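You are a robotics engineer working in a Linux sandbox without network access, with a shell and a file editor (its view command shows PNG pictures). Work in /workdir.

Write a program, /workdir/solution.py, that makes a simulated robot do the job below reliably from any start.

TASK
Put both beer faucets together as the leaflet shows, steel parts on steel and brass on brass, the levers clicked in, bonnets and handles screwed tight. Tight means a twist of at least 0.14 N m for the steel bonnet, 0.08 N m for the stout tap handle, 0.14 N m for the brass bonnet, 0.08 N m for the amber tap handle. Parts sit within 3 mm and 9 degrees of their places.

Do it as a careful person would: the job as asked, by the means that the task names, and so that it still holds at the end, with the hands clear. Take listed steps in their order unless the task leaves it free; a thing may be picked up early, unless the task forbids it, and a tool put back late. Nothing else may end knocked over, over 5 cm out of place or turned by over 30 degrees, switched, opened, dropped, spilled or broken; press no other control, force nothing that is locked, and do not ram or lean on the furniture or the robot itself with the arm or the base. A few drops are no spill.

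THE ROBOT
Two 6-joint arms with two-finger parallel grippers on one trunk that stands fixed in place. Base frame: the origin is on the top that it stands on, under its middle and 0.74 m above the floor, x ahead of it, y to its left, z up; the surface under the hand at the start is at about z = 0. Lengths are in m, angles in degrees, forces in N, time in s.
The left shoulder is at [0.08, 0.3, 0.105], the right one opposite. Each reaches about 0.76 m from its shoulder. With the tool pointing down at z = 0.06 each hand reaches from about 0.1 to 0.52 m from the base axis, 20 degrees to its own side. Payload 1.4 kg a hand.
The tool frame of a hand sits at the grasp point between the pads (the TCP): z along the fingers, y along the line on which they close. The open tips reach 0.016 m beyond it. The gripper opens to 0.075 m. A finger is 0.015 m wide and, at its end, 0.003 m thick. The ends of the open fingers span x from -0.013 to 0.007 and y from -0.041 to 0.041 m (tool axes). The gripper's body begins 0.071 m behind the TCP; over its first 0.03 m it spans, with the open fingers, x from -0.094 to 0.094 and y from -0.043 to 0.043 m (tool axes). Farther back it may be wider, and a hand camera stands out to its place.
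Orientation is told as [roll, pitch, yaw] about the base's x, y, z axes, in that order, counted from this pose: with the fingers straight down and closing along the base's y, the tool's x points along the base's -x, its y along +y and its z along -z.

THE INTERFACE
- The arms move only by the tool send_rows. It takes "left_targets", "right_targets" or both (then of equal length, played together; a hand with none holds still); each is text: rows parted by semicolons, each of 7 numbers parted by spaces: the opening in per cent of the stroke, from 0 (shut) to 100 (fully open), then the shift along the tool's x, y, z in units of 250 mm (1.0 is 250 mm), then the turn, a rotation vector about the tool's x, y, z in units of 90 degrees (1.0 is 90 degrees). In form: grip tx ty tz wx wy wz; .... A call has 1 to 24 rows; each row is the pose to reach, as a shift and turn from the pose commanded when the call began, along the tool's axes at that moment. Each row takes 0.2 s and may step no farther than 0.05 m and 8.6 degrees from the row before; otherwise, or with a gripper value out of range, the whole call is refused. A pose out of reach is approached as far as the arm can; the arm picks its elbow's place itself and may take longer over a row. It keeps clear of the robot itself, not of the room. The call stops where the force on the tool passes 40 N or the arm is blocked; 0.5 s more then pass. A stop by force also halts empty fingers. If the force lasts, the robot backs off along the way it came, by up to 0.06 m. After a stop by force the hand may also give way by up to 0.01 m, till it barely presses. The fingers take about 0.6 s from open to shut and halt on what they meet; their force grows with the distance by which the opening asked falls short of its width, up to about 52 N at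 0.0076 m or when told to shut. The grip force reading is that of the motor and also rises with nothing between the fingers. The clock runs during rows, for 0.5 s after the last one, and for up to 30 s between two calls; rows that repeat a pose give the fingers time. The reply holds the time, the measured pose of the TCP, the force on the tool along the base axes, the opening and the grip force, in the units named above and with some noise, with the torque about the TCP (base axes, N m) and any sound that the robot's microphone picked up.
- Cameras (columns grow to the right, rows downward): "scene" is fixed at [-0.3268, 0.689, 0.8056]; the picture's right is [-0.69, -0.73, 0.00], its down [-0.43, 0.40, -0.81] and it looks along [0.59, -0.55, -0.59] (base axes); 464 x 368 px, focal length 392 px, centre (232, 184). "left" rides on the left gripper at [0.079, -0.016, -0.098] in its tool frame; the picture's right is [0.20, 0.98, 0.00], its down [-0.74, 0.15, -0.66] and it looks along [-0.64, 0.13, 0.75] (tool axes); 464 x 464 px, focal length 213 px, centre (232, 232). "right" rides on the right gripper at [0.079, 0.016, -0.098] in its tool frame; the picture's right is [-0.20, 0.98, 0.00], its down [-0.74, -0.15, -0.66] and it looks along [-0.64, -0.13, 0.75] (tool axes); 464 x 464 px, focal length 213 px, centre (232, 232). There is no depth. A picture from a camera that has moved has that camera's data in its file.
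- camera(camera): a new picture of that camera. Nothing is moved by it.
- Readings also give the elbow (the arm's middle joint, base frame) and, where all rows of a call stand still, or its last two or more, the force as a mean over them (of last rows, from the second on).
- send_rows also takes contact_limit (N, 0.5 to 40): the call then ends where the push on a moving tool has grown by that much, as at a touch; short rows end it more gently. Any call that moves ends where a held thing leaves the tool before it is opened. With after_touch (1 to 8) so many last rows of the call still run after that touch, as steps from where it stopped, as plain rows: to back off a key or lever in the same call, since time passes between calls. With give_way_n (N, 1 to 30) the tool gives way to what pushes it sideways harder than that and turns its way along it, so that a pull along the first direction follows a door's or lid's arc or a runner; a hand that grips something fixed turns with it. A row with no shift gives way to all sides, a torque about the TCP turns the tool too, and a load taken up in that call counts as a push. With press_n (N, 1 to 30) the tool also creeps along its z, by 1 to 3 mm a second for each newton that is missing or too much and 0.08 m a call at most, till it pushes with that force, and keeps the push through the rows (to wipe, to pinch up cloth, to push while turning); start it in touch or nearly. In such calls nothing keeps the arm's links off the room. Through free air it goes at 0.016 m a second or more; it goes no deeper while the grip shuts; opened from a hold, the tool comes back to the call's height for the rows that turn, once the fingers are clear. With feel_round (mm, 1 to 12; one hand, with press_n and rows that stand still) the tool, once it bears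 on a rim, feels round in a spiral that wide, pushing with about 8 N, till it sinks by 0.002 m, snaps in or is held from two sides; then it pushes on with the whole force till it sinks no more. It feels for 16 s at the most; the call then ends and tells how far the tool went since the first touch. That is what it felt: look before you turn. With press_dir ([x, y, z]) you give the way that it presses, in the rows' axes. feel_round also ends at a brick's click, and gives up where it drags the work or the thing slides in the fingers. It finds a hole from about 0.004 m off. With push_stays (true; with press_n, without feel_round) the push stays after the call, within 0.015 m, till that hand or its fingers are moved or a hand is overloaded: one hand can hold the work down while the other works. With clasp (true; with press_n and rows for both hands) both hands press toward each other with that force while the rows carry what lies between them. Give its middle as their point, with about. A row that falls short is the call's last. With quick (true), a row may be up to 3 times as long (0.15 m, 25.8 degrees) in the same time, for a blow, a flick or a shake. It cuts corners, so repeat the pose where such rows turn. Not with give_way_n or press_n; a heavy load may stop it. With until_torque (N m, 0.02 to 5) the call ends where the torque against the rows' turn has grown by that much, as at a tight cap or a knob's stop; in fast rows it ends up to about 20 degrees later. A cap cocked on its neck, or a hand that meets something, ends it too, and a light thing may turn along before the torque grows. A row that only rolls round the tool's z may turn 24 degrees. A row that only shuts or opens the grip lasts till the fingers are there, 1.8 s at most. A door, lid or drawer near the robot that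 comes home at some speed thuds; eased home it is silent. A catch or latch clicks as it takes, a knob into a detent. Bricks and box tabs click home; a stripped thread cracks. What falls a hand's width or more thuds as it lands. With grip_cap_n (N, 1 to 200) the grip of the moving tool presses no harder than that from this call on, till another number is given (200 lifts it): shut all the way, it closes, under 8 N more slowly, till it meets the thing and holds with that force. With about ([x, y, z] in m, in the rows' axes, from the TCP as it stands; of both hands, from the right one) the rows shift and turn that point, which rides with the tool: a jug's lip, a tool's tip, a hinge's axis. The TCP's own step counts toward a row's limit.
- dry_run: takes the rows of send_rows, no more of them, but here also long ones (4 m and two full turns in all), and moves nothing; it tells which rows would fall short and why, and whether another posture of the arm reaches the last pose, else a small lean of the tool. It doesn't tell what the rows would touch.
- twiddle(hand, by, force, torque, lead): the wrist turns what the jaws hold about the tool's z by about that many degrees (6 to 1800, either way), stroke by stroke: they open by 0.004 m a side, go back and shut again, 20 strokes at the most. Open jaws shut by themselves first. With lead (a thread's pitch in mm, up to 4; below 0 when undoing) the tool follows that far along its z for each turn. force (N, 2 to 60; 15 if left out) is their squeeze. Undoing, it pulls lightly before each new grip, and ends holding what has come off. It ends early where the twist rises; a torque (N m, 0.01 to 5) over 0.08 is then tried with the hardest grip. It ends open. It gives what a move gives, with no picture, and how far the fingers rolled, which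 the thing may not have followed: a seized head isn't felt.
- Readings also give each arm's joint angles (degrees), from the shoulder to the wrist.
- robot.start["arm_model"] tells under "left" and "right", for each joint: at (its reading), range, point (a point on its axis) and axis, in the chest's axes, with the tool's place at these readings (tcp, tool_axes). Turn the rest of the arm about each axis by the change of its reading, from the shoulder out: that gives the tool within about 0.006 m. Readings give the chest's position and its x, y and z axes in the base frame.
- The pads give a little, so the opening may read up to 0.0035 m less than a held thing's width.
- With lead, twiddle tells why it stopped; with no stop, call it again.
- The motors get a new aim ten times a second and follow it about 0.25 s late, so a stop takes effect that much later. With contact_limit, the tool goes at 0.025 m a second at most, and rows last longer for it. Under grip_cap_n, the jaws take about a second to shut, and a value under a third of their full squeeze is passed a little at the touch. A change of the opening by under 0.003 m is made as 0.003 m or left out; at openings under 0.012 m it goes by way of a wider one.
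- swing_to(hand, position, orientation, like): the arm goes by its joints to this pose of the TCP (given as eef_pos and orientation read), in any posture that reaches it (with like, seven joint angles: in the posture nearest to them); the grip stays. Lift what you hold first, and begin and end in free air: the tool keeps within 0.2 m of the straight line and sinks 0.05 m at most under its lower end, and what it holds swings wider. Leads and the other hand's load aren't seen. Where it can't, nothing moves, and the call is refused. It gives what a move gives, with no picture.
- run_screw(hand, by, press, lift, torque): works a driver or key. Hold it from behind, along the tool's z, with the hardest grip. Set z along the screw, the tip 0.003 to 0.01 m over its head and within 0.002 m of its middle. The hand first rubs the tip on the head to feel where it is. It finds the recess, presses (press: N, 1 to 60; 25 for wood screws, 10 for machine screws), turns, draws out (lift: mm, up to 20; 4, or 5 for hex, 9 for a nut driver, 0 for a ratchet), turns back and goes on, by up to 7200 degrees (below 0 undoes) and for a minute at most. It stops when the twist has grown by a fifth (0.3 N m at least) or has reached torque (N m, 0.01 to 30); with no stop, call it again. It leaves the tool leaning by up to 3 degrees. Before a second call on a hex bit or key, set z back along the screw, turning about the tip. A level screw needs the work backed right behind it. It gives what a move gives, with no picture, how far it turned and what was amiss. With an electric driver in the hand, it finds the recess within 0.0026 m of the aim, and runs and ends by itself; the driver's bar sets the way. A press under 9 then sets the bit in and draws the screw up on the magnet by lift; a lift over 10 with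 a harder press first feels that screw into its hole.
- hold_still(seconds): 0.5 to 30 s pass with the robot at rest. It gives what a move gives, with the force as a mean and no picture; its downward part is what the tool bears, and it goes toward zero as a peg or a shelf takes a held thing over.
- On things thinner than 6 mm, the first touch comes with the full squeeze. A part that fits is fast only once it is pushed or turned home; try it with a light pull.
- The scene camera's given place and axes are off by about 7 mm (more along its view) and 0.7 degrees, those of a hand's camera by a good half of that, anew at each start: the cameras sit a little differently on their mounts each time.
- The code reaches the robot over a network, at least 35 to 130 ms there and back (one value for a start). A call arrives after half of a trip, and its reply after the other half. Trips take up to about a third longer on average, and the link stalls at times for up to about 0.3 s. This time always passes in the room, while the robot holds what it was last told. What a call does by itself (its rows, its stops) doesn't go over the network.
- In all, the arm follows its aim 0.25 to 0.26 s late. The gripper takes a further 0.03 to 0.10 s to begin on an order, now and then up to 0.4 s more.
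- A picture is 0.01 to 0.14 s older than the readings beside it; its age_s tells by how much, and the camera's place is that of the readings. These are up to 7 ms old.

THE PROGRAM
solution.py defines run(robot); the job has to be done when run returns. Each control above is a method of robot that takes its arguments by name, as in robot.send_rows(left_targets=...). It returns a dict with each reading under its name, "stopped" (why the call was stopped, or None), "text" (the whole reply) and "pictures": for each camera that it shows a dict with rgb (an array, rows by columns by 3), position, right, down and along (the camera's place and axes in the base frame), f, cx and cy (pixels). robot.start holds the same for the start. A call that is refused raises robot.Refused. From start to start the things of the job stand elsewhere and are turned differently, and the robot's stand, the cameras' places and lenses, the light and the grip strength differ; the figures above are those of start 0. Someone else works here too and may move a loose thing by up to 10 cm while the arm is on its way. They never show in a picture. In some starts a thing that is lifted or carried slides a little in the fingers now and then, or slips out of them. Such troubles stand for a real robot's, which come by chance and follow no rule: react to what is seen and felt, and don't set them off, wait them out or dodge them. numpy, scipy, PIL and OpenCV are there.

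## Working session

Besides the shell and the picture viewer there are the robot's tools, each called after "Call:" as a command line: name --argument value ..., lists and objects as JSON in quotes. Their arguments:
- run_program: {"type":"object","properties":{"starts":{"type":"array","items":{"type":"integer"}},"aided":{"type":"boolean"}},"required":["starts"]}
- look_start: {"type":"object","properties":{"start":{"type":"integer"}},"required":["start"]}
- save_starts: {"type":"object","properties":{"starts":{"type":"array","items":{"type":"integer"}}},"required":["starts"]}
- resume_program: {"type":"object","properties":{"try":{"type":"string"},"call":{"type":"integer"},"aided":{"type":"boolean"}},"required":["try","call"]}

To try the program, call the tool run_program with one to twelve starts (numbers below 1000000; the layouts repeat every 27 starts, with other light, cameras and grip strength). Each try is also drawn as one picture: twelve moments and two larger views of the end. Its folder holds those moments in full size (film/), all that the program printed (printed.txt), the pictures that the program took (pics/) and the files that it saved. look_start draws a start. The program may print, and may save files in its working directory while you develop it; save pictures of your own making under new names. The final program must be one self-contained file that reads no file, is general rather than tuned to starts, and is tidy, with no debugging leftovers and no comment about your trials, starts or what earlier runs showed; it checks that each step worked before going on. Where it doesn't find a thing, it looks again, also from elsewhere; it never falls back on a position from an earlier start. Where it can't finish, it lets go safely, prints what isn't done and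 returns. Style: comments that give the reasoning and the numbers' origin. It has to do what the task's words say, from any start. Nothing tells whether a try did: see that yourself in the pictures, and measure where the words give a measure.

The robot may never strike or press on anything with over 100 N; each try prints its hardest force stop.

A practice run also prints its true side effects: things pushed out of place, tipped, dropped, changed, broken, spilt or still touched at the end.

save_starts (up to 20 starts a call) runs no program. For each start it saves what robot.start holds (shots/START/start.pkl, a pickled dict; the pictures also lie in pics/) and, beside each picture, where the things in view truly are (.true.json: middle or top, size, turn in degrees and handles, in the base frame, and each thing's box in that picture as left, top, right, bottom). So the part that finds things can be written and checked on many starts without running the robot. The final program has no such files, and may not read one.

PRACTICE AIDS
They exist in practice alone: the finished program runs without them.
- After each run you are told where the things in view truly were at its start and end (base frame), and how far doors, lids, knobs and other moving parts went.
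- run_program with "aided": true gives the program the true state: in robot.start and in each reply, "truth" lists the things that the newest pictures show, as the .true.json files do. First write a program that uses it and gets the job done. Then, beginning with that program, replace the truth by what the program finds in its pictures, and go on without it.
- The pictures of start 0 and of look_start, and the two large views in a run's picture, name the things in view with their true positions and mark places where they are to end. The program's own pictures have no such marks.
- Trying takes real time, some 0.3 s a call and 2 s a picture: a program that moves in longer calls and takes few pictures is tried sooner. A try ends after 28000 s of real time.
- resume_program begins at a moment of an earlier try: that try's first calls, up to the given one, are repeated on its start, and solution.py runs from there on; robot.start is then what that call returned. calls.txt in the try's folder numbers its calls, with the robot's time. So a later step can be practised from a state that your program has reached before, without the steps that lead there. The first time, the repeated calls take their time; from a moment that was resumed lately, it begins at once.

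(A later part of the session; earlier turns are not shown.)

View /workdir/tmp/m.png

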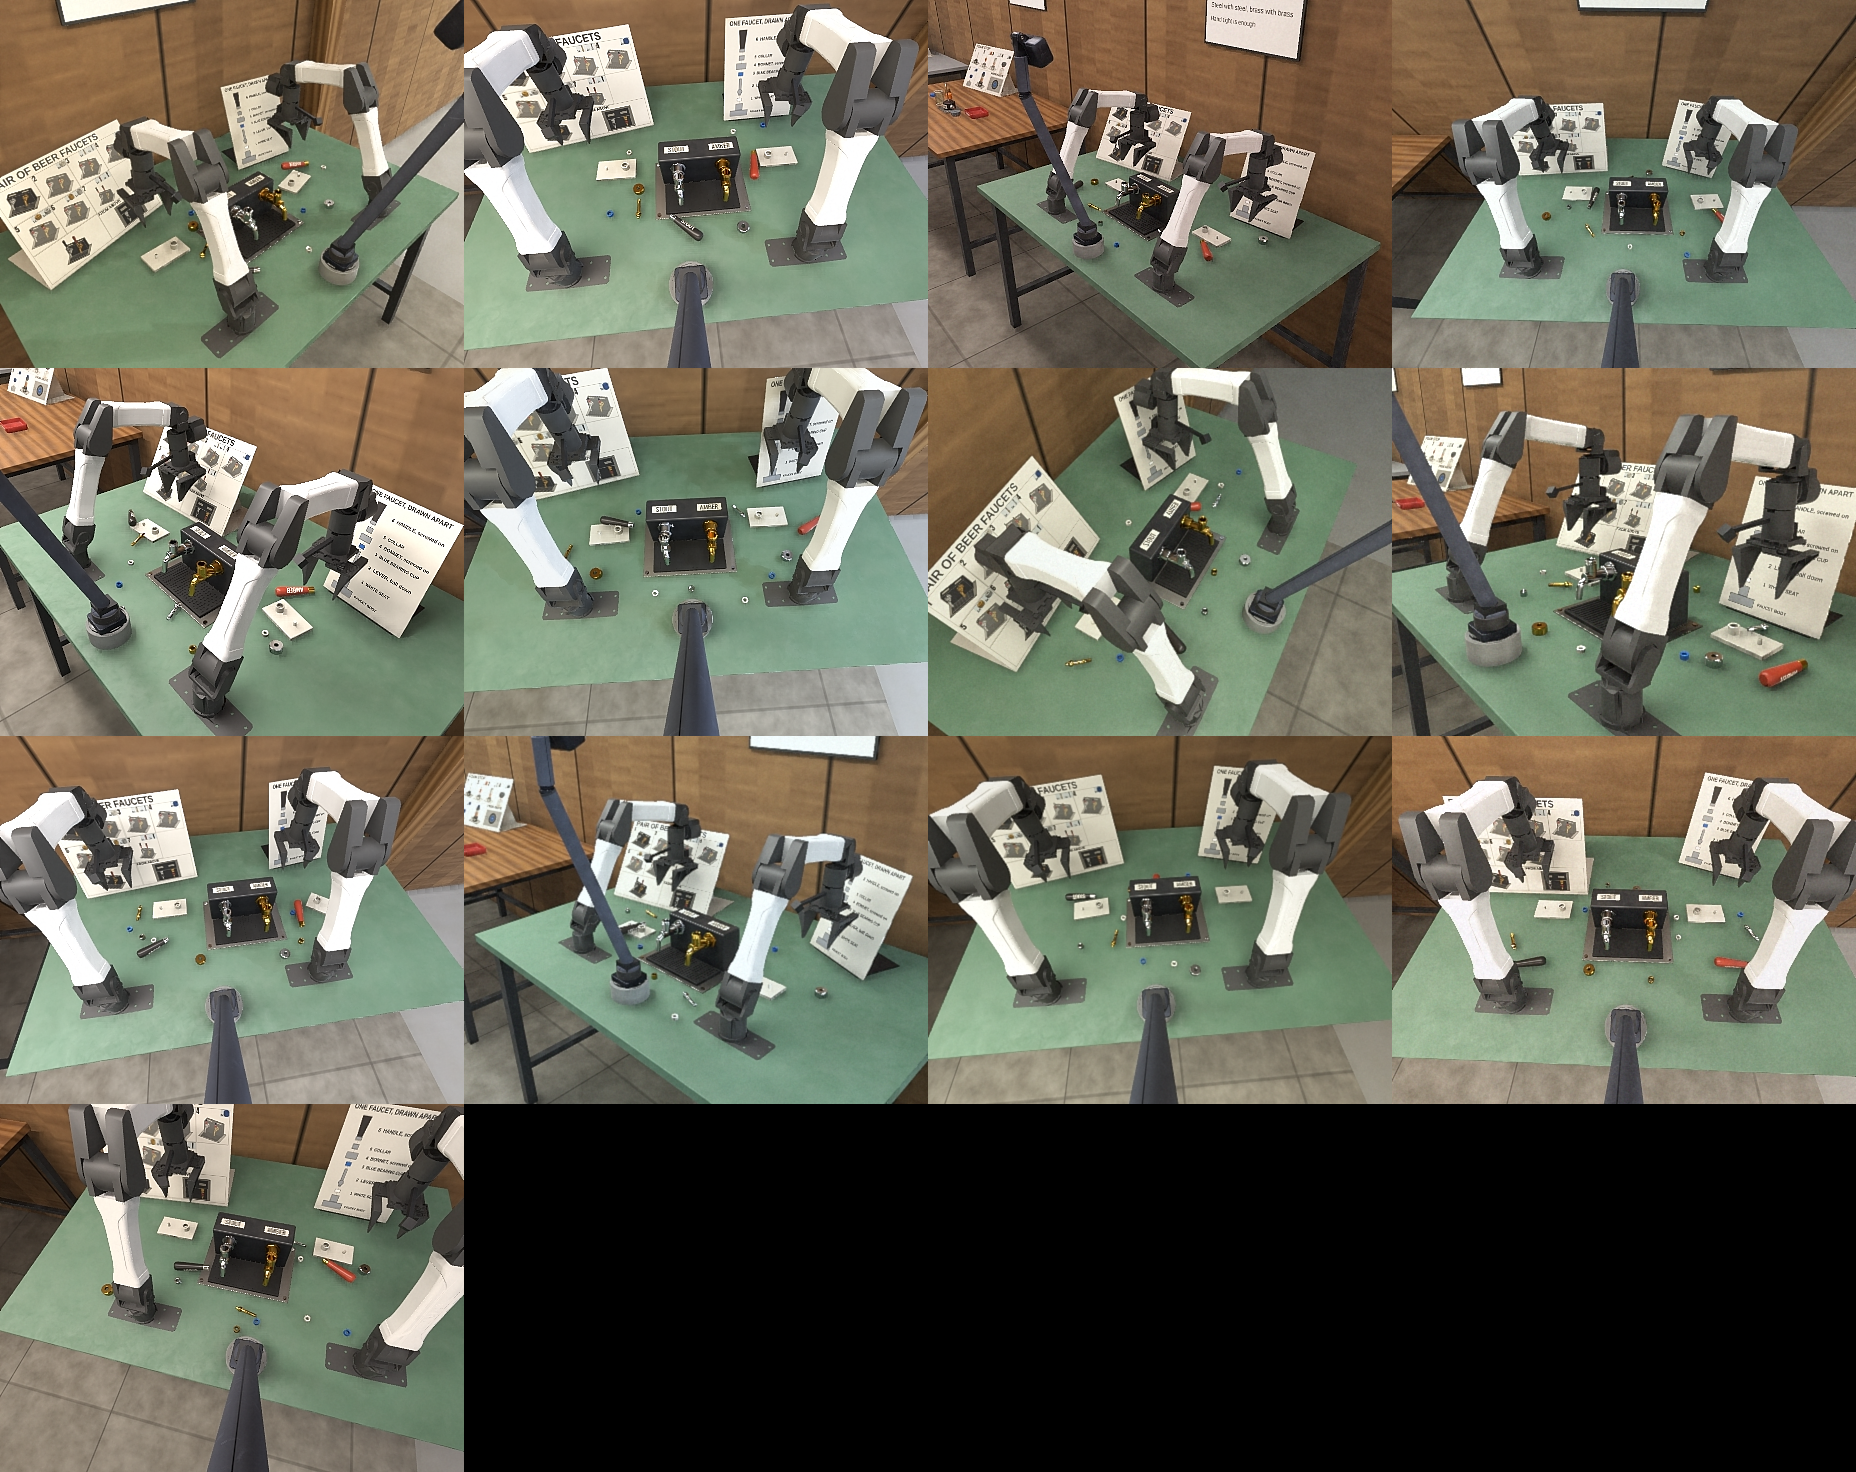

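```bash
cd /workdir; mkdir -p dev; cat > dev/base0.py <<'E'
import numpy as np, cv2, time, pickle
from scipy.spatial.transform import Rotation as Rot, Slerp
R0=np.diag([-1.,1.,-1.])
def rpy2R(o): return Rot.from_euler('xyz',o,degrees=True).as_matrix()@R0
def R2rpy(R): return Rot.from_matrix(R@R0).as_euler('xyz',degrees=True)
class Arm:
    def __init__(s,robot,side):
        s.r=robot; s.side=side; s.last=robot.start
        s.p,s.R=s.meas(robot.start); s.g=100
    def meas(s,rep=None):
        rep=rep or s.last
        return np.array(rep[s.side+'_eef_pos']),rpy2R(rep[s.side+'_orientation'])
    def go(s,p=None,R=None,g=None,step=0.03,astep=8.0,hold=1,**kw):
        p=s.p if p is None else np.array(p,float); R=s.R if R is None else R; g=s.g if g is None else g
        rv=Rot.from_matrix(s.R.T@R).as_rotvec()
        n=max(1,int(np.ceil(np.linalg.norm(p-s.p)/step)),int(np.ceil(np.degrees(np.linalg.norm(rv))/astep)))
        poses=[(s.p+(p-s.p)*k/n,s.R@Rot.from_rotvec(rv*k/n).as_matrix()) for k in range(1,n+1)]+[(p,R)]*hold
        while poses:
            ch,poses=poses[:24],poses[24:]
            rows=[]
            for pp,RR in ch:
                t=s.R.T@(pp-s.p)/0.25; w=Rot.from_matrix(s.R.T@RR).as_rotvec()/(np.pi/2)
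                rows.append('%.2f '%g+' '.join('%.6f'%v for v in (*t,*w)))
            rep=s.r.send_rows(**{s.side+'_targets':'; '.join(rows)},**kw)
            s.last=rep; s.p,s.R=ch[-1]; s.g=g
            if rep['stopped']:
                print('STOP',rep['stopped']); break
        mp,mR=s.meas()
        print(s.side,'cmd',np.round(s.p,4),np.round(R2rpy(s.R),1),'err',np.round((mp-s.p)*1000,1),np.round(np.degrees(Rot.from_matrix(mR@s.R.T).as_rotvec()),1),'t',rep['time'],'F',rep[s.side+'_wrist_force'],'q',rep[s.side+'_joint angles'])
        return rep
E
cat dev/base0.py - > solution.py <<'E'
def run(robot):
    import os
    print(os.getcwd(), os.listdir('.'), [m for m in dir(robot) if not m.startswith('_')])
    L=Arm(robot,'left'); Rr=Arm(robot,'right')
    t=time.time()
    rep=L.go([0.38,0.30,0.22],rpy2R([0,0,0]))
    print(time.time()-t, list(rep.keys()), list(rep['pictures'])); print(rep['text'])
    t=time.time(); rep=robot.camera(camera='left'); print(time.time()-t, list(rep.keys())); print(rep['text'])
    L.go([0.42,0.30,0.26],rpy2R([0,-10,10])); robot.camera(camera='left')
    L.go([0.44,0.42,0.30],rpy2R([0,-10,10])); robot.camera(camera='left')
    L.go([0.46,0.25,0.30],rpy2R([0,-10,10])); robot.camera(camera='left')
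    Rr.go([0.40,-0.28,0.30],rpy2R([0,0,0])); robot.camera(camera='right')
    Rr.go([0.46,-0.28,0.33],rpy2R([0,0,0])); robot.camera(camera='right')
    L.go([0.3,0.3,0.25],rpy2R([0,20,0]))
    L.go([0.3,0.05,0.25],rpy2R([0,20,0])); robot.camera(camera='left')
    L.go([0.28,0.05,0.18],rpy2R([0,20,0])); robot.camera(camera='left')
    robot.camera(camera='scene')
E
```

```text
(no output)
```

Call:
run_program --starts '[1]' --aided true

```text
start 1: the program ran to its end; ended at 10 s after 18 calls; force stops 0; side effects: none; picture: runs/003_start1/film.png
truly, at the start (base frame, m): lever seat middle [0.424, 0.169, 0.005], turned 100.0 degrees; steel collar middle [0.44, 0.054, 0.007], turned 103.0 degrees; lever seat middle [0.482, -0.186, 0.005], turned 127.0 degrees; bearing cup middle [0.5, -0.296, 0.006], turned 45.0 degrees; steel bonnet middle [0.133, -0.151, 0.009], turned 83.0 degrees; stout tap handle middle [0.147, 0.002, 0.013], turned 138.0 degrees; brass lever middle [0.217, 0.132, 0.007], turned 0.0 degrees; brass bonnet middle [0.28, 0.133, 0.009], turned 102.0 degrees; amber tap handle middle [0.332, -0.225, 0.011], turned -107.0 degrees; drying board middle [0.36, -0.305, 0.014], turned -90.0 degrees; drying board middle [0.36, 0.205, 0.014], turned -90.0 degrees; leaflet middle [0.597, 0.315, 0.133], turned -78.0 degrees; faucet parts card middle [0.614, -0.28, 0.142], turned -89.0 degrees
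truly, at the end (base frame, m): lever seat middle [0.424, 0.169, 0.005], turned 100.0 degrees; steel collar middle [0.44, 0.054, 0.007], turned 103.0 degrees; lever seat middle [0.482, -0.186, 0.005], turned 127.0 degrees; bearing cup middle [0.5, -0.296, 0.006], turned 45.0 degrees; brass collar middle [0.433, -0.039, 0.007], turned 86.0 degrees; steel lever middle [0.423, 0.018, 0.007], turned -154.0 degrees; steel bonnet middle [0.133, -0.151, 0.009], turned 83.0 degrees; stout tap handle middle [0.147, 0.002, 0.013], turned 138.0 degrees; brass lever middle [0.217, 0.132, 0.007], turned 0.0 degrees; brass bonnet middle [0.28, 0.133, 0.009], turned 102.0 degrees; amber tap handle middle [0.332, -0.225, 0.011], turned -107.0 degrees; drying board middle [0.36, 0.205, 0.014], turned -90.0 degrees; drying board middle [0.36, -0.305, 0.014], turned -90.0 degrees; leaflet middle [0.597, 0.315, 0.133], turned -78.0 degrees; faucet parts card middle [0.614, -0.28, 0.142], turned -89.0 degrees
ght_eef_pos', 'right_orientation', 'right_wrist_force', 'right_torque', 'right_grip_width', 'right_grip_force', 'right_joint angles', 'right_elbow', "left joints allow a turn about the tool's z of", 'chest position', 'chest axes', 'head pan, tilt', 'truth', 'pictures'] []
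time: 1.0
left_eef_pos: [0.3907, 0.2971, 0.1491]
left_orientation: [-0.4, 1.2, 0.2]
left_wrist_force: [1.3, -0.7, -0.1]
left_torque: [-0.02, -0.02, 0.05]
left_grip_width: 0.075
left_grip_force: 0.1
left_joint angles: [0.3, 25.0, 0.0, 68.7, 87.5, 89.6, 0.4]
left_elbow: [0.1909, 0.2988, 0.3441]
left hand out of reach, approached as far as the arm can: row 2 (row 2: joint 4 at its end (1 is at the shoulder); short by 0.014 m and 0.0 degrees)
right_eef_pos: [0.3971, -0.2957, 0.1209]
right_orientation: [0.5, 1.7, 0.1]
right_wrist_force: [0.9, 0.5, 0.6]
right_torque: [0.04, 0.0, 0.01]
right_grip_width: 0.075
right_grip_force: 0.1
right_joint angles: [0.4, 26.2, 0.0, 73.5, 82.0, 89.5, 0.4]
right_elbow: [0.1969, -0.299, 0.3421]
left joints allow a turn about the tool's z of: [120.0, -120.0]
chest position: [0.0001, -0.0001, 0.1049]
chest axes: [[1.0, 0.0, 0.0], [0.0, 1.0, 0.0], [0.0, 0.0, 1.0]]
head pan, tilt: [-4.7, 59.1]
0.4284043312072754 ['stopped', 'text', 'taken', 'truth', 'pictures']
taken
left cmd [0.42 0.3  0.26] [ -0. -10.  10.] err [  0.5  -3.6 -76.8] [-0.8  1.9 -2.2] t 2.2 F [-5.8, 0.2, -3.9] q [-0.1, 25.2, 0.0, 59.3, 87.6, 90.6, 7.7]
left cmd [0.44 0.42 0.3 ] [ -0. -10.  10.] err [ -16.7 -116.  -113.3] [-0.5  1.3 -1.6] t 3.2 F [-3.2, -0.1, -2.0] q [-1.2, 25.6, 0.0, 57.8, 88.0, 90.8, 7.2]
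left cmd [0.46 0.25 0.3 ] [ -0. -10.  10.] err [ -35.5    9.5 -114.6] [-0.9  1.3 -1.8] t 4.4 F [-5.0, 0.2, -3.5] q [5.4, 26.3, 0.0, 57.1, 88.0, 91.3, 13.5]
right cmd [ 0.4  -0.28  0.3 ] [0. 0. 0.] err [  -4.2  -14.4 -153.1] [0.5 1.3 0.1] t 5.4 F [-8.2, -0.7, -4.9] q [0.6, 26.4, 0.0, 67.2, 87.8, 89.5, 0.5]
right cmd [ 0.46 -0.28  0.33] [0. 0. 0.] err [ -60.9  -14.4 -182.2] [0.5 0.7 0.1] t 6.3 F [1.2, 0.1, 0.4] q [0.6, 26.6, 0.0, 66.6, 87.5, 89.5, 0.5]
left cmd [0.3  0.3  0.25] [ 0. 20.  0.] err [108.1 -36.5 -76.6] [  1.7 -25.    7.1] t 7.3 F [-3.2, 0.4, -3.5] q [5.0, 24.7, 0.0, 62.6, 87.8, 91.2, 12.2]
left cmd [0.3  0.05 0.25] [ 0. 20.  0.] err [109.9 178.4 -71.7] [  1.  -26.4   7. ] t 8.3 F [-4.0, 1.9, -2.4] q [10.1, 25.3, 0.0, 60.5, 87.9, 91.4, 17.2]
left cmd [0.28 0.05 0.18] [ 0. 20.  0.] err [144.1 177.6 -71.4] [  1.  -26.9   7.2] t 9.9 F [0.3, 0.4, 2.1] q [9.9, 25.1, 0.0, 76.7, 71.3, 91.4, 17.1]
```

```bash
cd /workdir; ls runs/003_start1 runs/003_start1/pics; head -c 1500 runs/003_start1/printed.txt; cat runs/003_start1/calls.txt; cat runs/003_start1/pics/004_left.json
```

```text
runs/003_start1:
calls.txt
film
film.png
pics
printed.txt
solution.py

runs/003_start1/pics:
000_left.json
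000_left.png
000_right.json
000_right.png
000_scene.json
000_scene.png
002_left.json
002_left.png
004_left.json
004_left.png
006_left.json
006_left.png
008_left.json
008_left.png
011_right.json
011_right.png
013_right.json
013_right.png
016_left.json
016_left.png
018_left.json
018_left.png
019_scene.json
019_scene.png
/workdir/runs/003_start1 ['.link', 'solution.py', 'printed.txt', 'pics'] ['Refused', 'start']
left cmd [0.38 0.3  0.22] [0. 0. 0.] err [ 10.7  -2.9 -70.9] [-0.4  1.2  0.2] t 1.0 F [1.3, -0.7, -0.1] q [0.3, 25.0, 0.0, 68.7, 87.5, 89.6, 0.4]
0.38216710090637207 ['stopped', 'text', 'time', 'left_eef_pos', 'left_orientation', 'left_wrist_force', 'left_torque', 'left_grip_width', 'left_grip_force', 'left_joint angles', 'left_elbow', 'left hand out of reach, approached as far as the arm can', 'right_eef_pos', 'right_orientation', 'right_wrist_force', 'right_torque', 'right_grip_width', 'right_grip_force', 'right_joint angles', 'right_elbow', "left joints allow a turn about the tool's z of", 'chest position', 'chest axes', 'head pan, tilt', 'truth', 'pictures'] []
time: 1.0
left_eef_pos: [0.3907, 0.2971, 0.1491]
left_orientation: [-0.4, 1.2, 0.2]
left_wrist_force: [1.3, -0.7, -0.1]
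left_torque: [-0.02, -0.02, 0.05]
left_grip_width: 0.075
left_grip_force: 0.1
left_joint angles: [0.3, 25.0, 0.0, 68.7, 87.5, 89.6, 0.4]
left_elbow: [0.1909, 0.2988, 0.3441]
left hand out of reach, approached as far as the arm can: row 2 (row 2: joint 4 at its end (1 is at the shoulder); short by 0.014 m and 0.0 degrees)
right_eef_pos: [0.3971, -0.2957, 0.1209]
right_orientation: [0.5, 1.7, 0.1]
right_wrist_force: [0.9, 0.5, 0.6]
right_torque: [0.04, 0.0, 0.01]
right_grip_width: 0.075
right_grip_force: 0.1
right_joint angles: [0.4, 26.2, 0.0, 73.5, 82.0, 89.5, 0.4]
right_elbow: [0.1969, -0.299, 0.3421]
le1 1.0 s send_rows
2 1.1 s camera
3 2.2 s send_rows
4 2.3 s camera
5 3.2 s send_rows
6 3.3 s camera
7 4.4 s send_rows
8 4.5 s camera
9 5.4 s send_rows
10 5.5 s camera
11 6.3 s send_rows
12 6.5 s camera
13 7.3 s send_rows
14 8.3 s send_rows
15 8.4 s camera
16 9.9 s send_rows
17 10.0 s camera
18 10.2 s camera
{"position": [0.332, 0.2684, 0.27], "right": [-0.3319, 0.9426, -0.0362], "down": [0.6098, 0.2437, 0.7541], "along": [0.7197, 0.2282, -0.6558], "f": 212.9, "cx": 232.0, "cy": 232.0, "age_s": 0.044}
```

View /workdir/runs/003_start1/film.png

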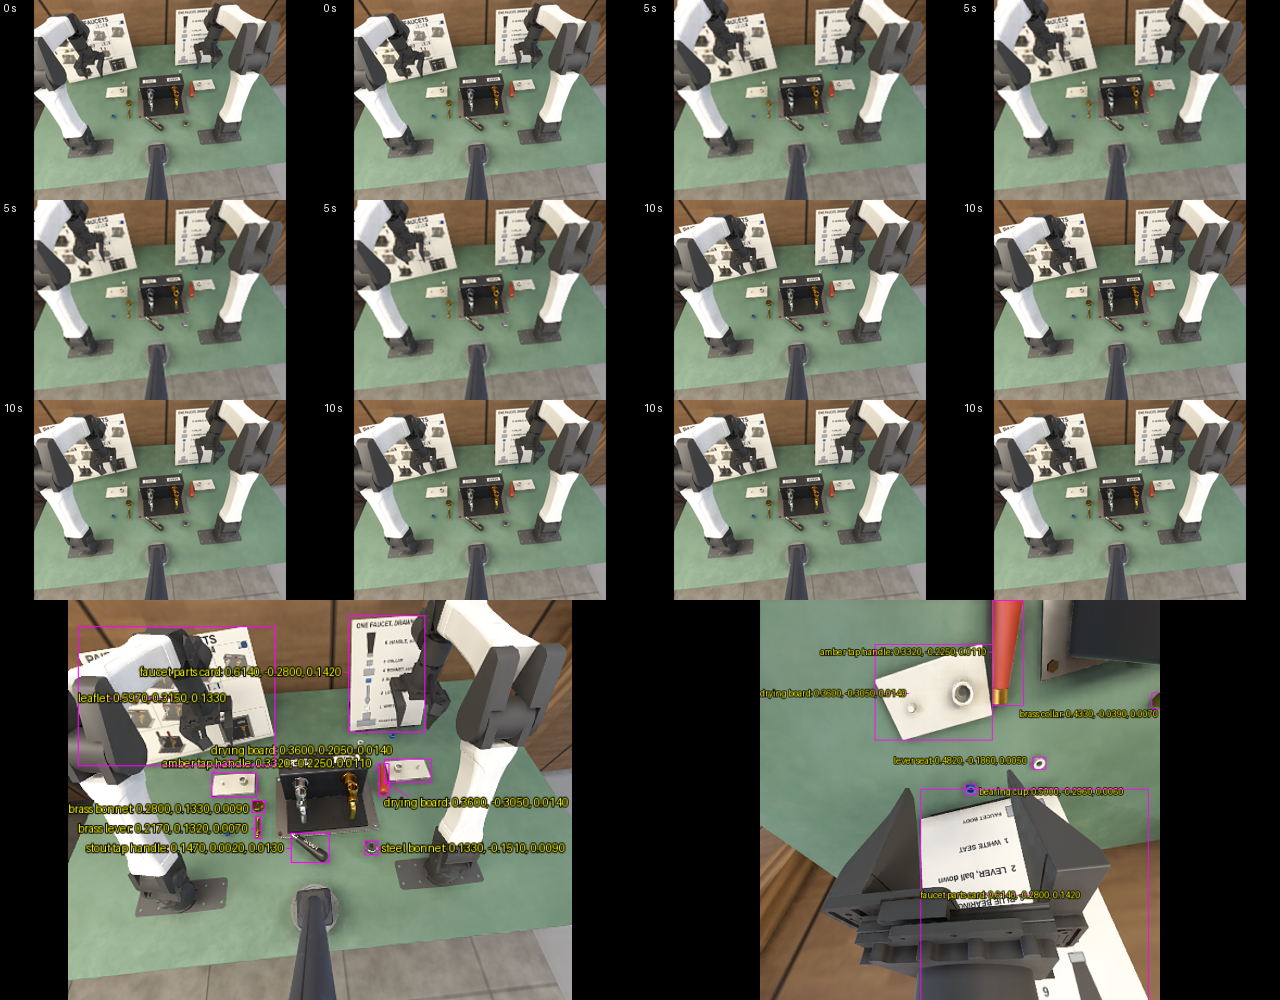

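```bash
cd /workdir; cat > dev/kin.py <<'E'
import numpy as np
from scipy.spatial.transform import Rotation as Rot
R0=np.diag([-1.,1.,-1.])
def rpy2R(o): return Rot.from_euler('xyz',o,degrees=True).as_matrix()@R0
def R2rpy(R): return Rot.from_matrix(R@R0).as_euler('xyz',degrees=True)
def Rx(a): c,s=np.cos(a),np.sin(a); return np.array([[1,0,0],[0,c,-s],[0,s,c]])
def Ry(a): c,s=np.cos(a),np.sin(a); return np.array([[c,0,s],[0,1,0],[-s,0,c]])
def Rz(a): c,s=np.cos(a),np.sin(a); return np.array([[c,-s,0],[s,c,0],[0,0,1]])
L1,L2,A2,L3,L4,OFF=0.264,0.2522,np.radians(13.76),0.074,0.1662,0.044
LIM=np.array([[-148,173],[-88,118],[2,175],[-88,88],[2,178],[-118,118]],float)
SG={'left':1,'right':-1}
def fk(side,q,frames=False):
    s=SG[side]; q=np.radians(q)
    B=Rz(-s*q[0]); b=np.array([0.06,0.3*s,0.105])
    sh=b+B@[0.02,0,0]
    el=sh+B@Ry(q[1])@[0,0,L1]
    w=el+B@Ry(q[1]+q[2]-A2)@[0,0,L2]
    P=B@Ry(q[1]+q[2]+q[3])
    w6=w+P@[0,0,L3]
    R=P@Rx(-s*(q[4]-np.pi/2))@Rz(-s*q[5])
    p=w6+R@[OFF,0,L4]
    if frames: return p,R,[sh,el,w,w6]
    return p,R
def ik(side,p,R):
    s=SG[side]
    w6=p-R@[OFF,0,L4]-np.array([0.06,0.3*s,0.105])
    az=np.arctan2(w6[1],w6[0]); M=Rz(-az)@R
    z=M[:,2]; t=np.arcsin(np.clip(-z[1],-1,1)); ph=np.arctan2(z[0],z[2])%(2*np.pi)
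    N=(Ry(ph)@Rx(t)).T@M; roll=np.arctan2(N[1,0],N[0,0])
    r=np.hypot(w6[0],w6[1])-0.02-L3*np.sin(ph); h=w6[2]-L3*np.cos(ph)
    c=(r*r+h*h-L1*L1-L2*L2)/(2*L1*L2)
    if abs(c)>1: return None
    e=np.arccos(c); q2=np.arctan2(r,h)-np.arctan2(L2*np.sin(e),L1+L2*np.cos(e)); q3=e+A2
    return np.degrees([-s*az,q2,q3,ph-q2-q3,np.pi/2-s*t,-s*roll])
def margin(side,p,R):
    q=ik(side,np.array(p,float),R)
    if q is None: return -999
    return min((q-LIM[:,0]).min(),(LIM[:,1]-q).min())
E
python3 - <<'E'
import sys; sys.path.insert(0,'/workdir/dev')
from kin import *
import pickle
for n in [0,1,4,10]:
  st=pickle.load(open(f'/workdir/shots/{n}/start.pkl','rb'))
  for side in ['left','right']:
    m=st['arm_model'][side]; q=np.delete(m['at'],2)
    p,R=fk(side,q); print(np.round(p-np.array(m['tcp'])-[0,0,.105],4), np.round(R.T-np.array(m['tool_axes']),4).max(), np.round(ik(side,p,R)-q,3))
print(fk('left',[10.1, 25.3, 60.5, 87.9, 91.4, 17.2])[0],R2rpy(fk('left',[10.1, 25.3, 60.5, 87.9, 91.4, 17.2])[1]))
E
```

```text
[0.     0.     0.0001] -0.0 [ 0. -0.  0. -0.  0.  0.]
[-0.      0.      0.0001] 0.0001 [-0. -0.  0. -0.  0. -0.]
[-0.      0.      0.0001] 0.0001 [-0. -0.  0. -0.  0. -0.]
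[0. 0. 0.] 0.0002 [ 0. -0.  0. -0.  0.  0.]
[-0.0001  0.      0.    ] 0.0001 [-0. -0.  0. -0.  0. -0.]
[ 0.     -0.      0.0001] 0.0001 [-0.  0. -0.  0.  0. -0.]
[-0.0001  0.      0.0001] 0.0001 [ 0. -0.  0. -0.  0.  0.]
[0. 0. 0.] 0.0001 [ 0. -0.  0. -0.  0.  0.]
[0.41023587 0.22852602 0.17781595] [-0.53339229 -6.43107944  7.20701708]
```

```bash
cd /workdir; cat dev/kin.py > dev/base0.py; cat >> dev/base0.py <<'E'
import cv2,time,pickle
class Arm:
    def __init__(s,robot,side):
        s.r=robot; s.side=side; s.last=robot.start
        s.p,s.R=s.meas(robot.start); s.g=100
    def meas(s,rep=None):
        rep=rep or s.last
        return np.array(rep[s.side+'_eef_pos']),rpy2R(rep[s.side+'_orientation'])
    def play(s,poses,g,quiet=False,**kw):
        while poses:
            ch,poses=poses[:24],poses[24:]
            rows=[]
            for pp,RR in ch:
                t=s.R.T@(pp-s.p)/0.25; w=Rot.from_matrix(s.R.T@RR).as_rotvec()/(np.pi/2)
                rows.append('%.2f '%g+' '.join('%.6f'%v for v in (*t,*w)))
            rep=s.r.send_rows(**{s.side+'_targets':'; '.join(rows)},**kw)
            s.last=rep; s.p,s.R=ch[-1]; s.g=g
            for k in rep:
                if 'reach' in k: print(k,rep[k])
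            if rep['stopped']:
                print('STOP',rep['stopped']); break
        mp,mR=s.meas()
        if not quiet: print(s.side,'cmd',np.round(s.p,4),np.round(R2rpy(s.R),1),'err',np.round((mp-s.p)*1000,1),np.round(np.degrees(Rot.from_matrix(mR@s.R.T).as_rotvec()),1),'t',rep['time'],'F',rep[s.side+'_wrist_force'],'dq',np.round(np.delete(rep[s.side+'_joint angles'],2)-ik(s.side,s.p,s.R),1))
        return rep
    def go(s,p=None,R=None,g=None,step=0.03,astep=8.0,hold=1,**kw):
        p=s.p if p is None else np.array(p,float); R=s.R if R is None else R; g=s.g if g is None else g
        rv=Rot.from_matrix(s.R.T@R).as_rotvec()
        n=max(1,int(np.ceil(np.linalg.norm(p-s.p)/step)),int(np.ceil(np.degrees(np.linalg.norm(rv))/astep)))
        poses=[(s.p+(p-s.p)*k/n,s.R@Rot.from_rotvec(rv*k/n).as_matrix()) for k in range(1,n+1)]+[(p,R)]*hold
        assert min(margin(s.side,*x) for x in poses)>0.5, (p,[margin(s.side,*x) for x in poses])
        return s.play(poses,g,**kw)
    def goj(s,p,R,g=None,hold=1,**kw):
        p=np.array(p,float); g=s.g if g is None else g
        assert margin(s.side,p,R)>0.5,(p,ik(s.side,p,R))
        q0=ik(s.side,s.p,s.R); q1=ik(s.side,p,R)
        n=1
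        while True:
            poses=[fk(s.side,q0+(q1-q0)*k/n) for k in range(n+1)]
            if all(np.linalg.norm(a[0]-b[0])<0.04 and Rot.from_matrix(a[1].T@b[1]).magnitude()<np.radians(8) for a,b in zip(poses,poses[1:])): break
            n+=1
        return s.play(poses[1:]+[poses[-1]]*hold,g,**kw)
    def shot(s):
        return s.r.camera(camera=s.side)
def tool(az,tilt,roll=0):
    return Rz(np.radians(az))@Ry(-np.radians(tilt))@Rz(np.radians(roll))@R0
E
cat dev/base0.py - > solution.py <<'E'
def run(robot):
    L=Arm(robot,'left'); Rr=Arm(robot,'right')
    L.goj([0.40,0.30,0.16],tool(5,40)); L.shot()
    L.goj([0.44,0.42,0.22],tool(10,45)); L.shot()
    L.goj([0.47,0.31,0.22],tool(10,45)); L.shot()
    L.goj([0.49,0.20,0.22],tool(10,45)); L.shot()
    L.goj([0.46,0.20,0.12],tool(10,35)); L.shot()
    L.goj([0.44,0.31,0.12],tool(10,35)); L.shot()
    L.goj([0.42,0.42,0.12],tool(10,35)); L.shot()
    Rr.goj([0.46,-0.28,0.26],tool(0,45)); Rr.shot()
    Rr.goj([0.46,-0.28,0.15],tool(0,35)); Rr.shot()
    L.goj([0.33,0.25,0.16],tool(0,10))
    L.goj([0.28,0.05,0.16],tool(-45,5)); L.shot()
    L.goj([0.26,0.05,0.15],tool(0,0)); L.shot()
    L.goj([0.26,0.10,0.15],tool(-90,0)); L.shot()
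    L.goj([0.24,0.15,0.14],tool(-90,30)); L.shot()
    robot.camera(camera='scene')
E
python3 - <<'E'
import sys; sys.path.insert(0,'/workdir/dev')
from base0 import *
import re
for l in open('/workdir/solution.py'):
    m=re.search(r'(L|Rr)\.goj\((\[.*?\]),(tool\(.*?\))',l)
    if m: print(l.strip(), np.round(ik('left' if m[1]=='L' else 'right',np.array(eval(m[2])),eval(m[3]))))
E
```

```text
L.goj([0.40,0.30,0.16],tool(5,40)); L.shot() [  1. -11. 113.  38.  94.   5.]
L.goj([0.44,0.42,0.22],tool(10,45)); L.shot() [-20.  -1.  93.  44.  83.  -7.]
L.goj([0.47,0.31,0.22],tool(10,45)); L.shot() [ 1.  1. 90. 44. 98.  8.]
L.goj([0.49,0.20,0.22],tool(10,45)); L.shot() [ 18.  11.  79.  49. 110.  21.]
L.goj([0.46,0.20,0.12],tool(10,35)); L.shot() [ 18.  11.  98.  40. 106.  23.]
L.goj([0.44,0.31,0.12],tool(10,35)); L.shot() [  0.   2. 108.  36.  96.   8.]
L.goj([0.42,0.42,0.12],tool(10,35)); L.shot() [-20.   2. 108.  36.  84.  -8.]
Rr.goj([0.46,-0.28,0.26],tool(0,45)); Rr.shot() [ 4.  2. 81. 53. 93.  3.]
Rr.goj([0.46,-0.28,0.15],tool(0,35)); Rr.shot() [ 3.  6. 97. 42. 92.  3.]
L.goj([0.33,0.25,0.16],tool(0,10)) [10.  1. 94. 74. 92. 10.]
L.goj([0.28,0.05,0.16],tool(-45,5)); L.shot() [48. 20. 73. 83. 90.  3.]
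L.goj([0.26,0.05,0.15],tool(0,0)); L.shot() [46. 17. 79. 84. 90. 46.]
L.goj([0.26,0.10,0.15],tool(-90,0)); L.shot() [ 51.  10.  88.  82.  90. -39.]
L.goj([0.24,0.15,0.14],tool(-90,30)); L.shot() [ 30. -18. 117.  65.  64. -56.]
```

Call:
run_program --starts '[1]' --aided true

```text
start 1: the program ran to its end; ended at 27 s after 28 calls; force stops 0; side effects: none; picture: runs/004_start1/film.png
truly, at the start (base frame, m): lever seat middle [0.424, 0.169, 0.005], turned 100.0 degrees; steel collar middle [0.44, 0.054, 0.007], turned 103.0 degrees; lever seat middle [0.482, -0.186, 0.005], turned 127.0 degrees; bearing cup middle [0.5, -0.296, 0.006], turned 45.0 degrees; steel bonnet middle [0.133, -0.151, 0.009], turned 83.0 degrees; stout tap handle middle [0.147, 0.002, 0.013], turned 138.0 degrees; brass lever middle [0.217, 0.132, 0.007], turned 0.0 degrees; brass bonnet middle [0.28, 0.133, 0.009], turned 102.0 degrees; amber tap handle middle [0.332, -0.225, 0.011], turned -107.0 degrees; drying board middle [0.36, -0.305, 0.014], turned -90.0 degrees; drying board middle [0.36, 0.205, 0.014], turned -90.0 degrees; leaflet middle [0.597, 0.315, 0.133], turned -78.0 degrees; faucet parts card middle [0.614, -0.28, 0.142], turned -89.0 degrees
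truly, at the end (base frame, m): lever seat middle [0.424, 0.169, 0.005], turned 100.0 degrees; steel collar middle [0.44, 0.054, 0.007], turned 103.0 degrees; lever seat middle [0.482, -0.186, 0.005], turned 127.0 degrees; bearing cup middle [0.5, -0.296, 0.006], turned 45.0 degrees; brass collar middle [0.433, -0.039, 0.007], turned 86.0 degrees; steel lever middle [0.423, 0.018, 0.007], turned -154.0 degrees; steel bonnet middle [0.133, -0.151, 0.009], turned 83.0 degrees; stout tap handle middle [0.147, 0.002, 0.013], turned 138.0 degrees; brass lever middle [0.217, 0.132, 0.007], turned 0.0 degrees; brass bonnet middle [0.28, 0.133, 0.009], turned 102.0 degrees; amber tap handle middle [0.332, -0.225, 0.011], turned -107.0 degrees; faucet parts card middle [0.614, -0.28, 0.142], turned -89.0 degrees; drying board middle [0.36, -0.305, 0.014], turned -90.0 degrees; drying board middle [0.36, 0.205, 0.014], turned -90.0 degrees; leaflet middle [0.597, 0.315, 0.133], turned -78.0 degrees
left cmd [0.4  0.3  0.16] [  0. -40.   5.] err [-0.3  0.8  0.3] [-0.   0.4 -0.4] t 2.0 F [2.5, 0.2, 2.2] dq [-0.3  0.2 -0.5  0.5 -0.5 -0.5]
left cmd [0.44 0.42 0.22] [ -0. -45.  10.] err [-0.3  0.7 -0.6] [ 0.4 -0.2  0.2] t 3.8 F [-2.7, -0.9, -2.1] dq [-0.  -0.3  0.6 -0.5  0.3 -0.1]
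left cmd [0.47 0.31 0.22] [  0. -45.  10.] err [-0.9  2.6 -1.7] [-0.3 -0.  -0.5] t 5.3 F [-3.1, 0.7, -2.5] dq [-0.7 -0.4  0.9 -0.6 -1.  -0.6]
left cmd [0.49 0.2  0.22] [  0. -45.  10.] err [-2.3  2.1  0. ] [-0.2 -0.1 -0.3] t 6.9 F [1.5, 0.1, 0.8] dq [-0.3 -1.   1.2 -0.7 -0.5 -0.5]
left cmd [0.46 0.2  0.12] [  0. -35.  10.] err [0.5 0.8 4.1] [ 0.3 -0.6  0. ] t 8.5 F [1.6, -0.5, 1.5] dq [ 0.  -0.4 -0.2  0.1  0.3 -0.2]
left cmd [0.44 0.31 0.12] [  0. -35.  10.] err [-0.1  0.4 -0.1] [-0.1  0.6  0.4] t 10.0 F [6.3, -1.7, 2.5] dq [ 0.   0.5 -0.7  0.9  0.3  0.4]
left cmd [0.42 0.42 0.12] [ -0. -35.  10.] err [0.1 0.6 0. ] [-0.1  0.4  0.3] t 11.6 F [-3.2, -1.4, -2.1] dq [-0.   0.3 -0.5  0.6  0.2  0.2]
right cmd [ 0.46 -0.28  0.26] [  0. -45.  -0.] err [ 0.  -1.1 -2.3] [-0.   0.8 -0. ] t 13.8 F [2.3, 0.0, 1.6] dq [-0.2  0.5 -0.6  0.8 -0.2 -0.2]
right cmd [ 0.46 -0.28  0.15] [  0. -35.  -0.] err [-1.8  0.2  4.5] [-0.2 -0.5  0.1] t 15.6 F [-1.9, -1.3, 0.5] dq [ 0.1 -0.8 -0.   0.3  0.2 -0.1]
left cmd [0.33 0.25 0.16] [ -0. -10.   0.] err [-0.3 -0.6 -4.2] [-0.1  0.5 -0.1] t 17.8 F [0.3, 0.4, -1.3] dq [ 0.   0.3  0.7 -0.4 -0.2 -0. ]
left cmd [0.28 0.05 0.16] [  0.  -5. -45.] err [-2.1  1.3  2.1] [-0.1 -0.4  0.4] t 19.8 F [-2.8, 4.8, -2.8] dq [ 0.2 -0.8  0.5 -0.   0.3  0.6]
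left cmd [0.26 0.05 0.15] [-0.  0.  0.] err [ 1.  -1.3 -2. ] [ 0.3 -0.  -0.4] t 22.0 F [0.3, -2.0, 0.2] dq [ 0.2  0.5 -0.3 -0.2  0.2 -0.3]
left cmd [0.26 0.1  0.15] [  0.  -0. -90.] err [ 0.4  0.1 -2. ] [0.2 0.1 0.5] t 25.3 F [2.0, -1.1, 0.4] dq [-0.2  0.2  0.1 -0.2  0.   0.3]
left cmd [0.24 0.15 0.14] [  0. -30. -90.] err [0.4 0.3 0.4] [ 0.5 -0.3  0. ] t 27.1 F [0.3, -0.8, 1.4] dq [ 0.3  0.1 -0.2  0.1  0.7  0.2]
```

```bash
cd /workdir; cat > dev/mont.py <<'E'
#!/usr/bin/env python3
# usage: mont.py out cols scale [r] files...
import sys,cv2,numpy as np,os
out,cols,sc=sys.argv[1],int(sys.argv[2]),float(sys.argv[3]); fs=sys.argv[4:]
rot=False;crop=None
while not fs[0].endswith('.png'):
    if fs[0]=='r': rot=True
    else: crop=[int(v) for v in fs[0].split(',')]
    fs=fs[1:]
ims=[]
for f in fs:
    im=cv2.imread(f)
    if crop: im=im[crop[1]:crop[3],crop[0]:crop[2]]
    if rot: im=im[::-1,::-1]
    im=cv2.resize(im,None,fx=sc,fy=sc,interpolation=cv2.INTER_CUBIC if sc>=1 else cv2.INTER_AREA)
    cv2.putText(im,os.path.basename(f)[:-4],(3,14),0,0.5,(0,255,255),1)
    ims.append(im)
h=max(i.shape[0] for i in ims); w=max(i.shape[1] for i in ims)
W=np.zeros((h*((len(ims)+cols-1)//cols),w*cols,3),np.uint8)
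for k,i in enumerate(ims): W[h*(k//cols):h*(k//cols)+i.shape[0],w*(k%cols):w*(k%cols)+i.shape[1]]=i
cv2.imwrite(out,W)
E
chmod +x dev/mont.py; ls runs/004_start1/pics/*.png; cd runs/004_start1/pics; /workdir/dev/mont.py /workdir/tmp/m.png 3 1.4 r 002* 2>/dev/null; /workdir/dev/mont.py /workdir/tmp/m.png 3 1.4 r $(ls *.png | sed -n 4,12p)
```

```text
runs/004_start1/pics/000_left.png
runs/004_start1/pics/000_right.png
runs/004_start1/pics/000_scene.png
runs/004_start1/pics/002_left.png
runs/004_start1/pics/004_left.png
runs/004_start1/pics/007_left.png
runs/004_start1/pics/009_left.png
runs/004_start1/pics/011_left.png
runs/004_start1/pics/013_left.png
runs/004_start1/pics/016_left.png
runs/004_start1/pics/018_right.png
runs/004_start1/pics/020_right.png
runs/004_start1/pics/024_left.png
runs/004_start1/pics/026_left.png
runs/004_start1/pics/029_left.png
runs/004_start1/pics/031_left.png
runs/004_start1/pics/032_scene.png
```

View /workdir/tmp/m.png

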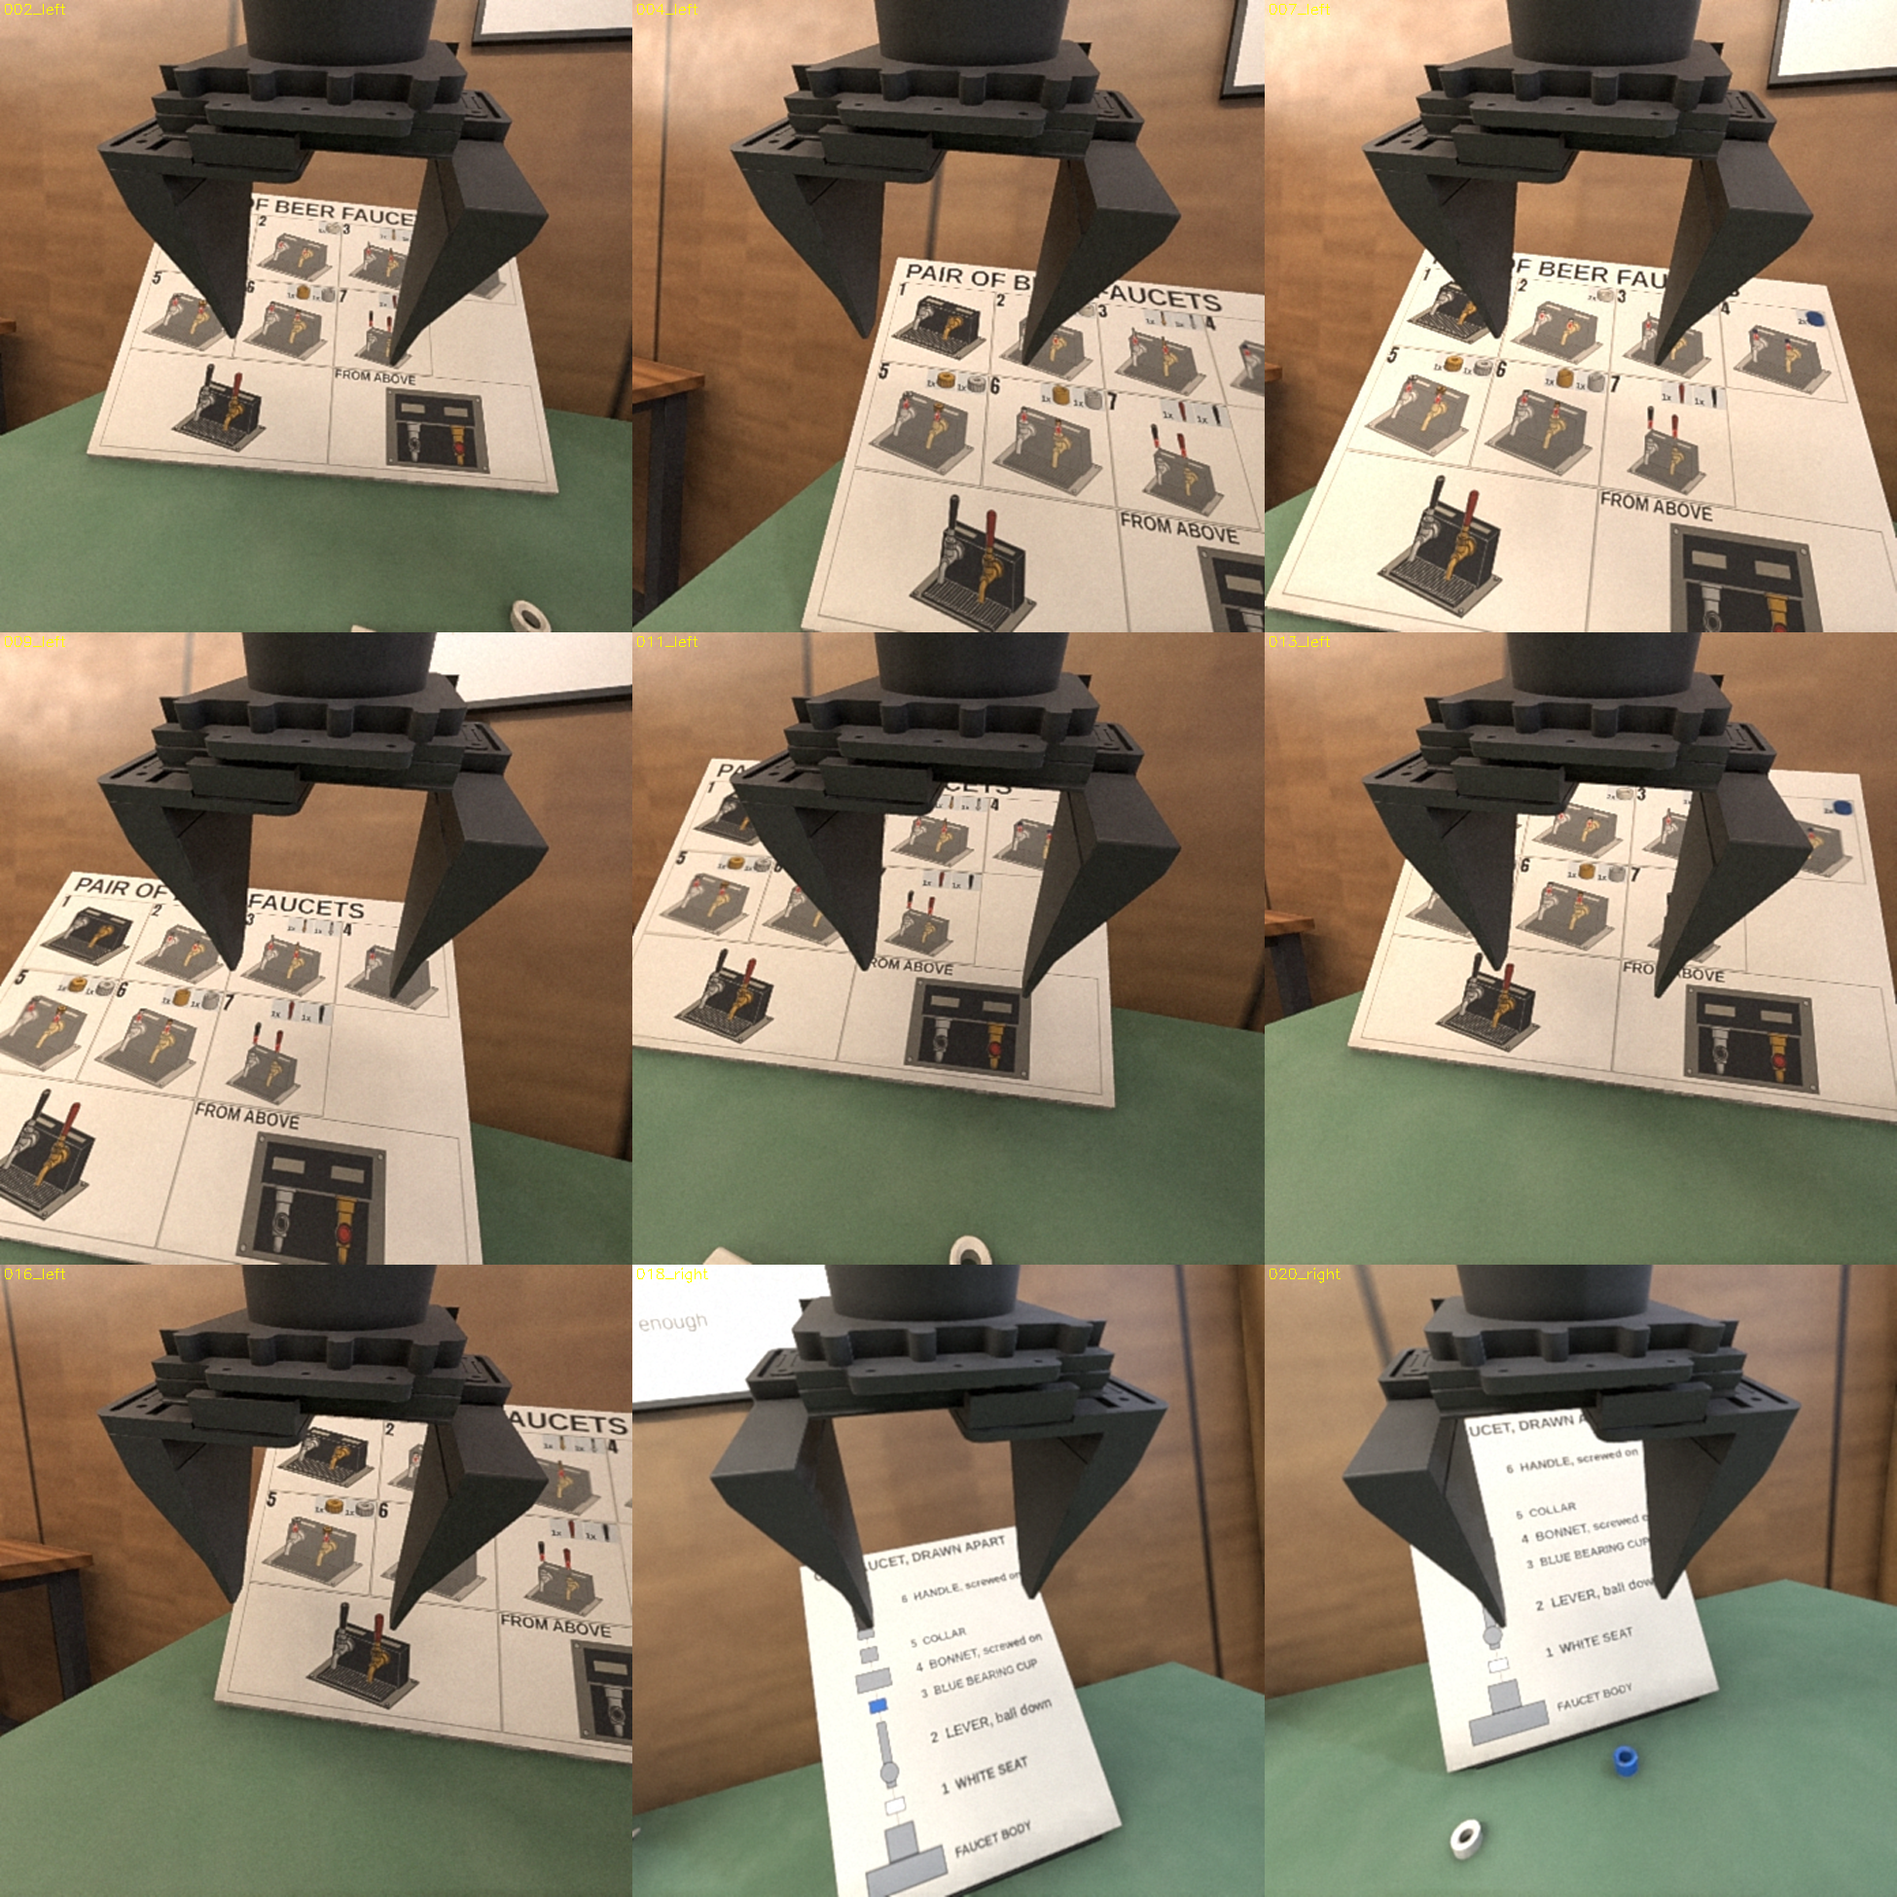

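```bash
cd /workdir/runs/004_start1/pics; /workdir/dev/mont.py /workdir/tmp/m.png 2 2 r 024_left.png 026_left.png 029_left.png 031_left.png
```

```text
(no output)
```

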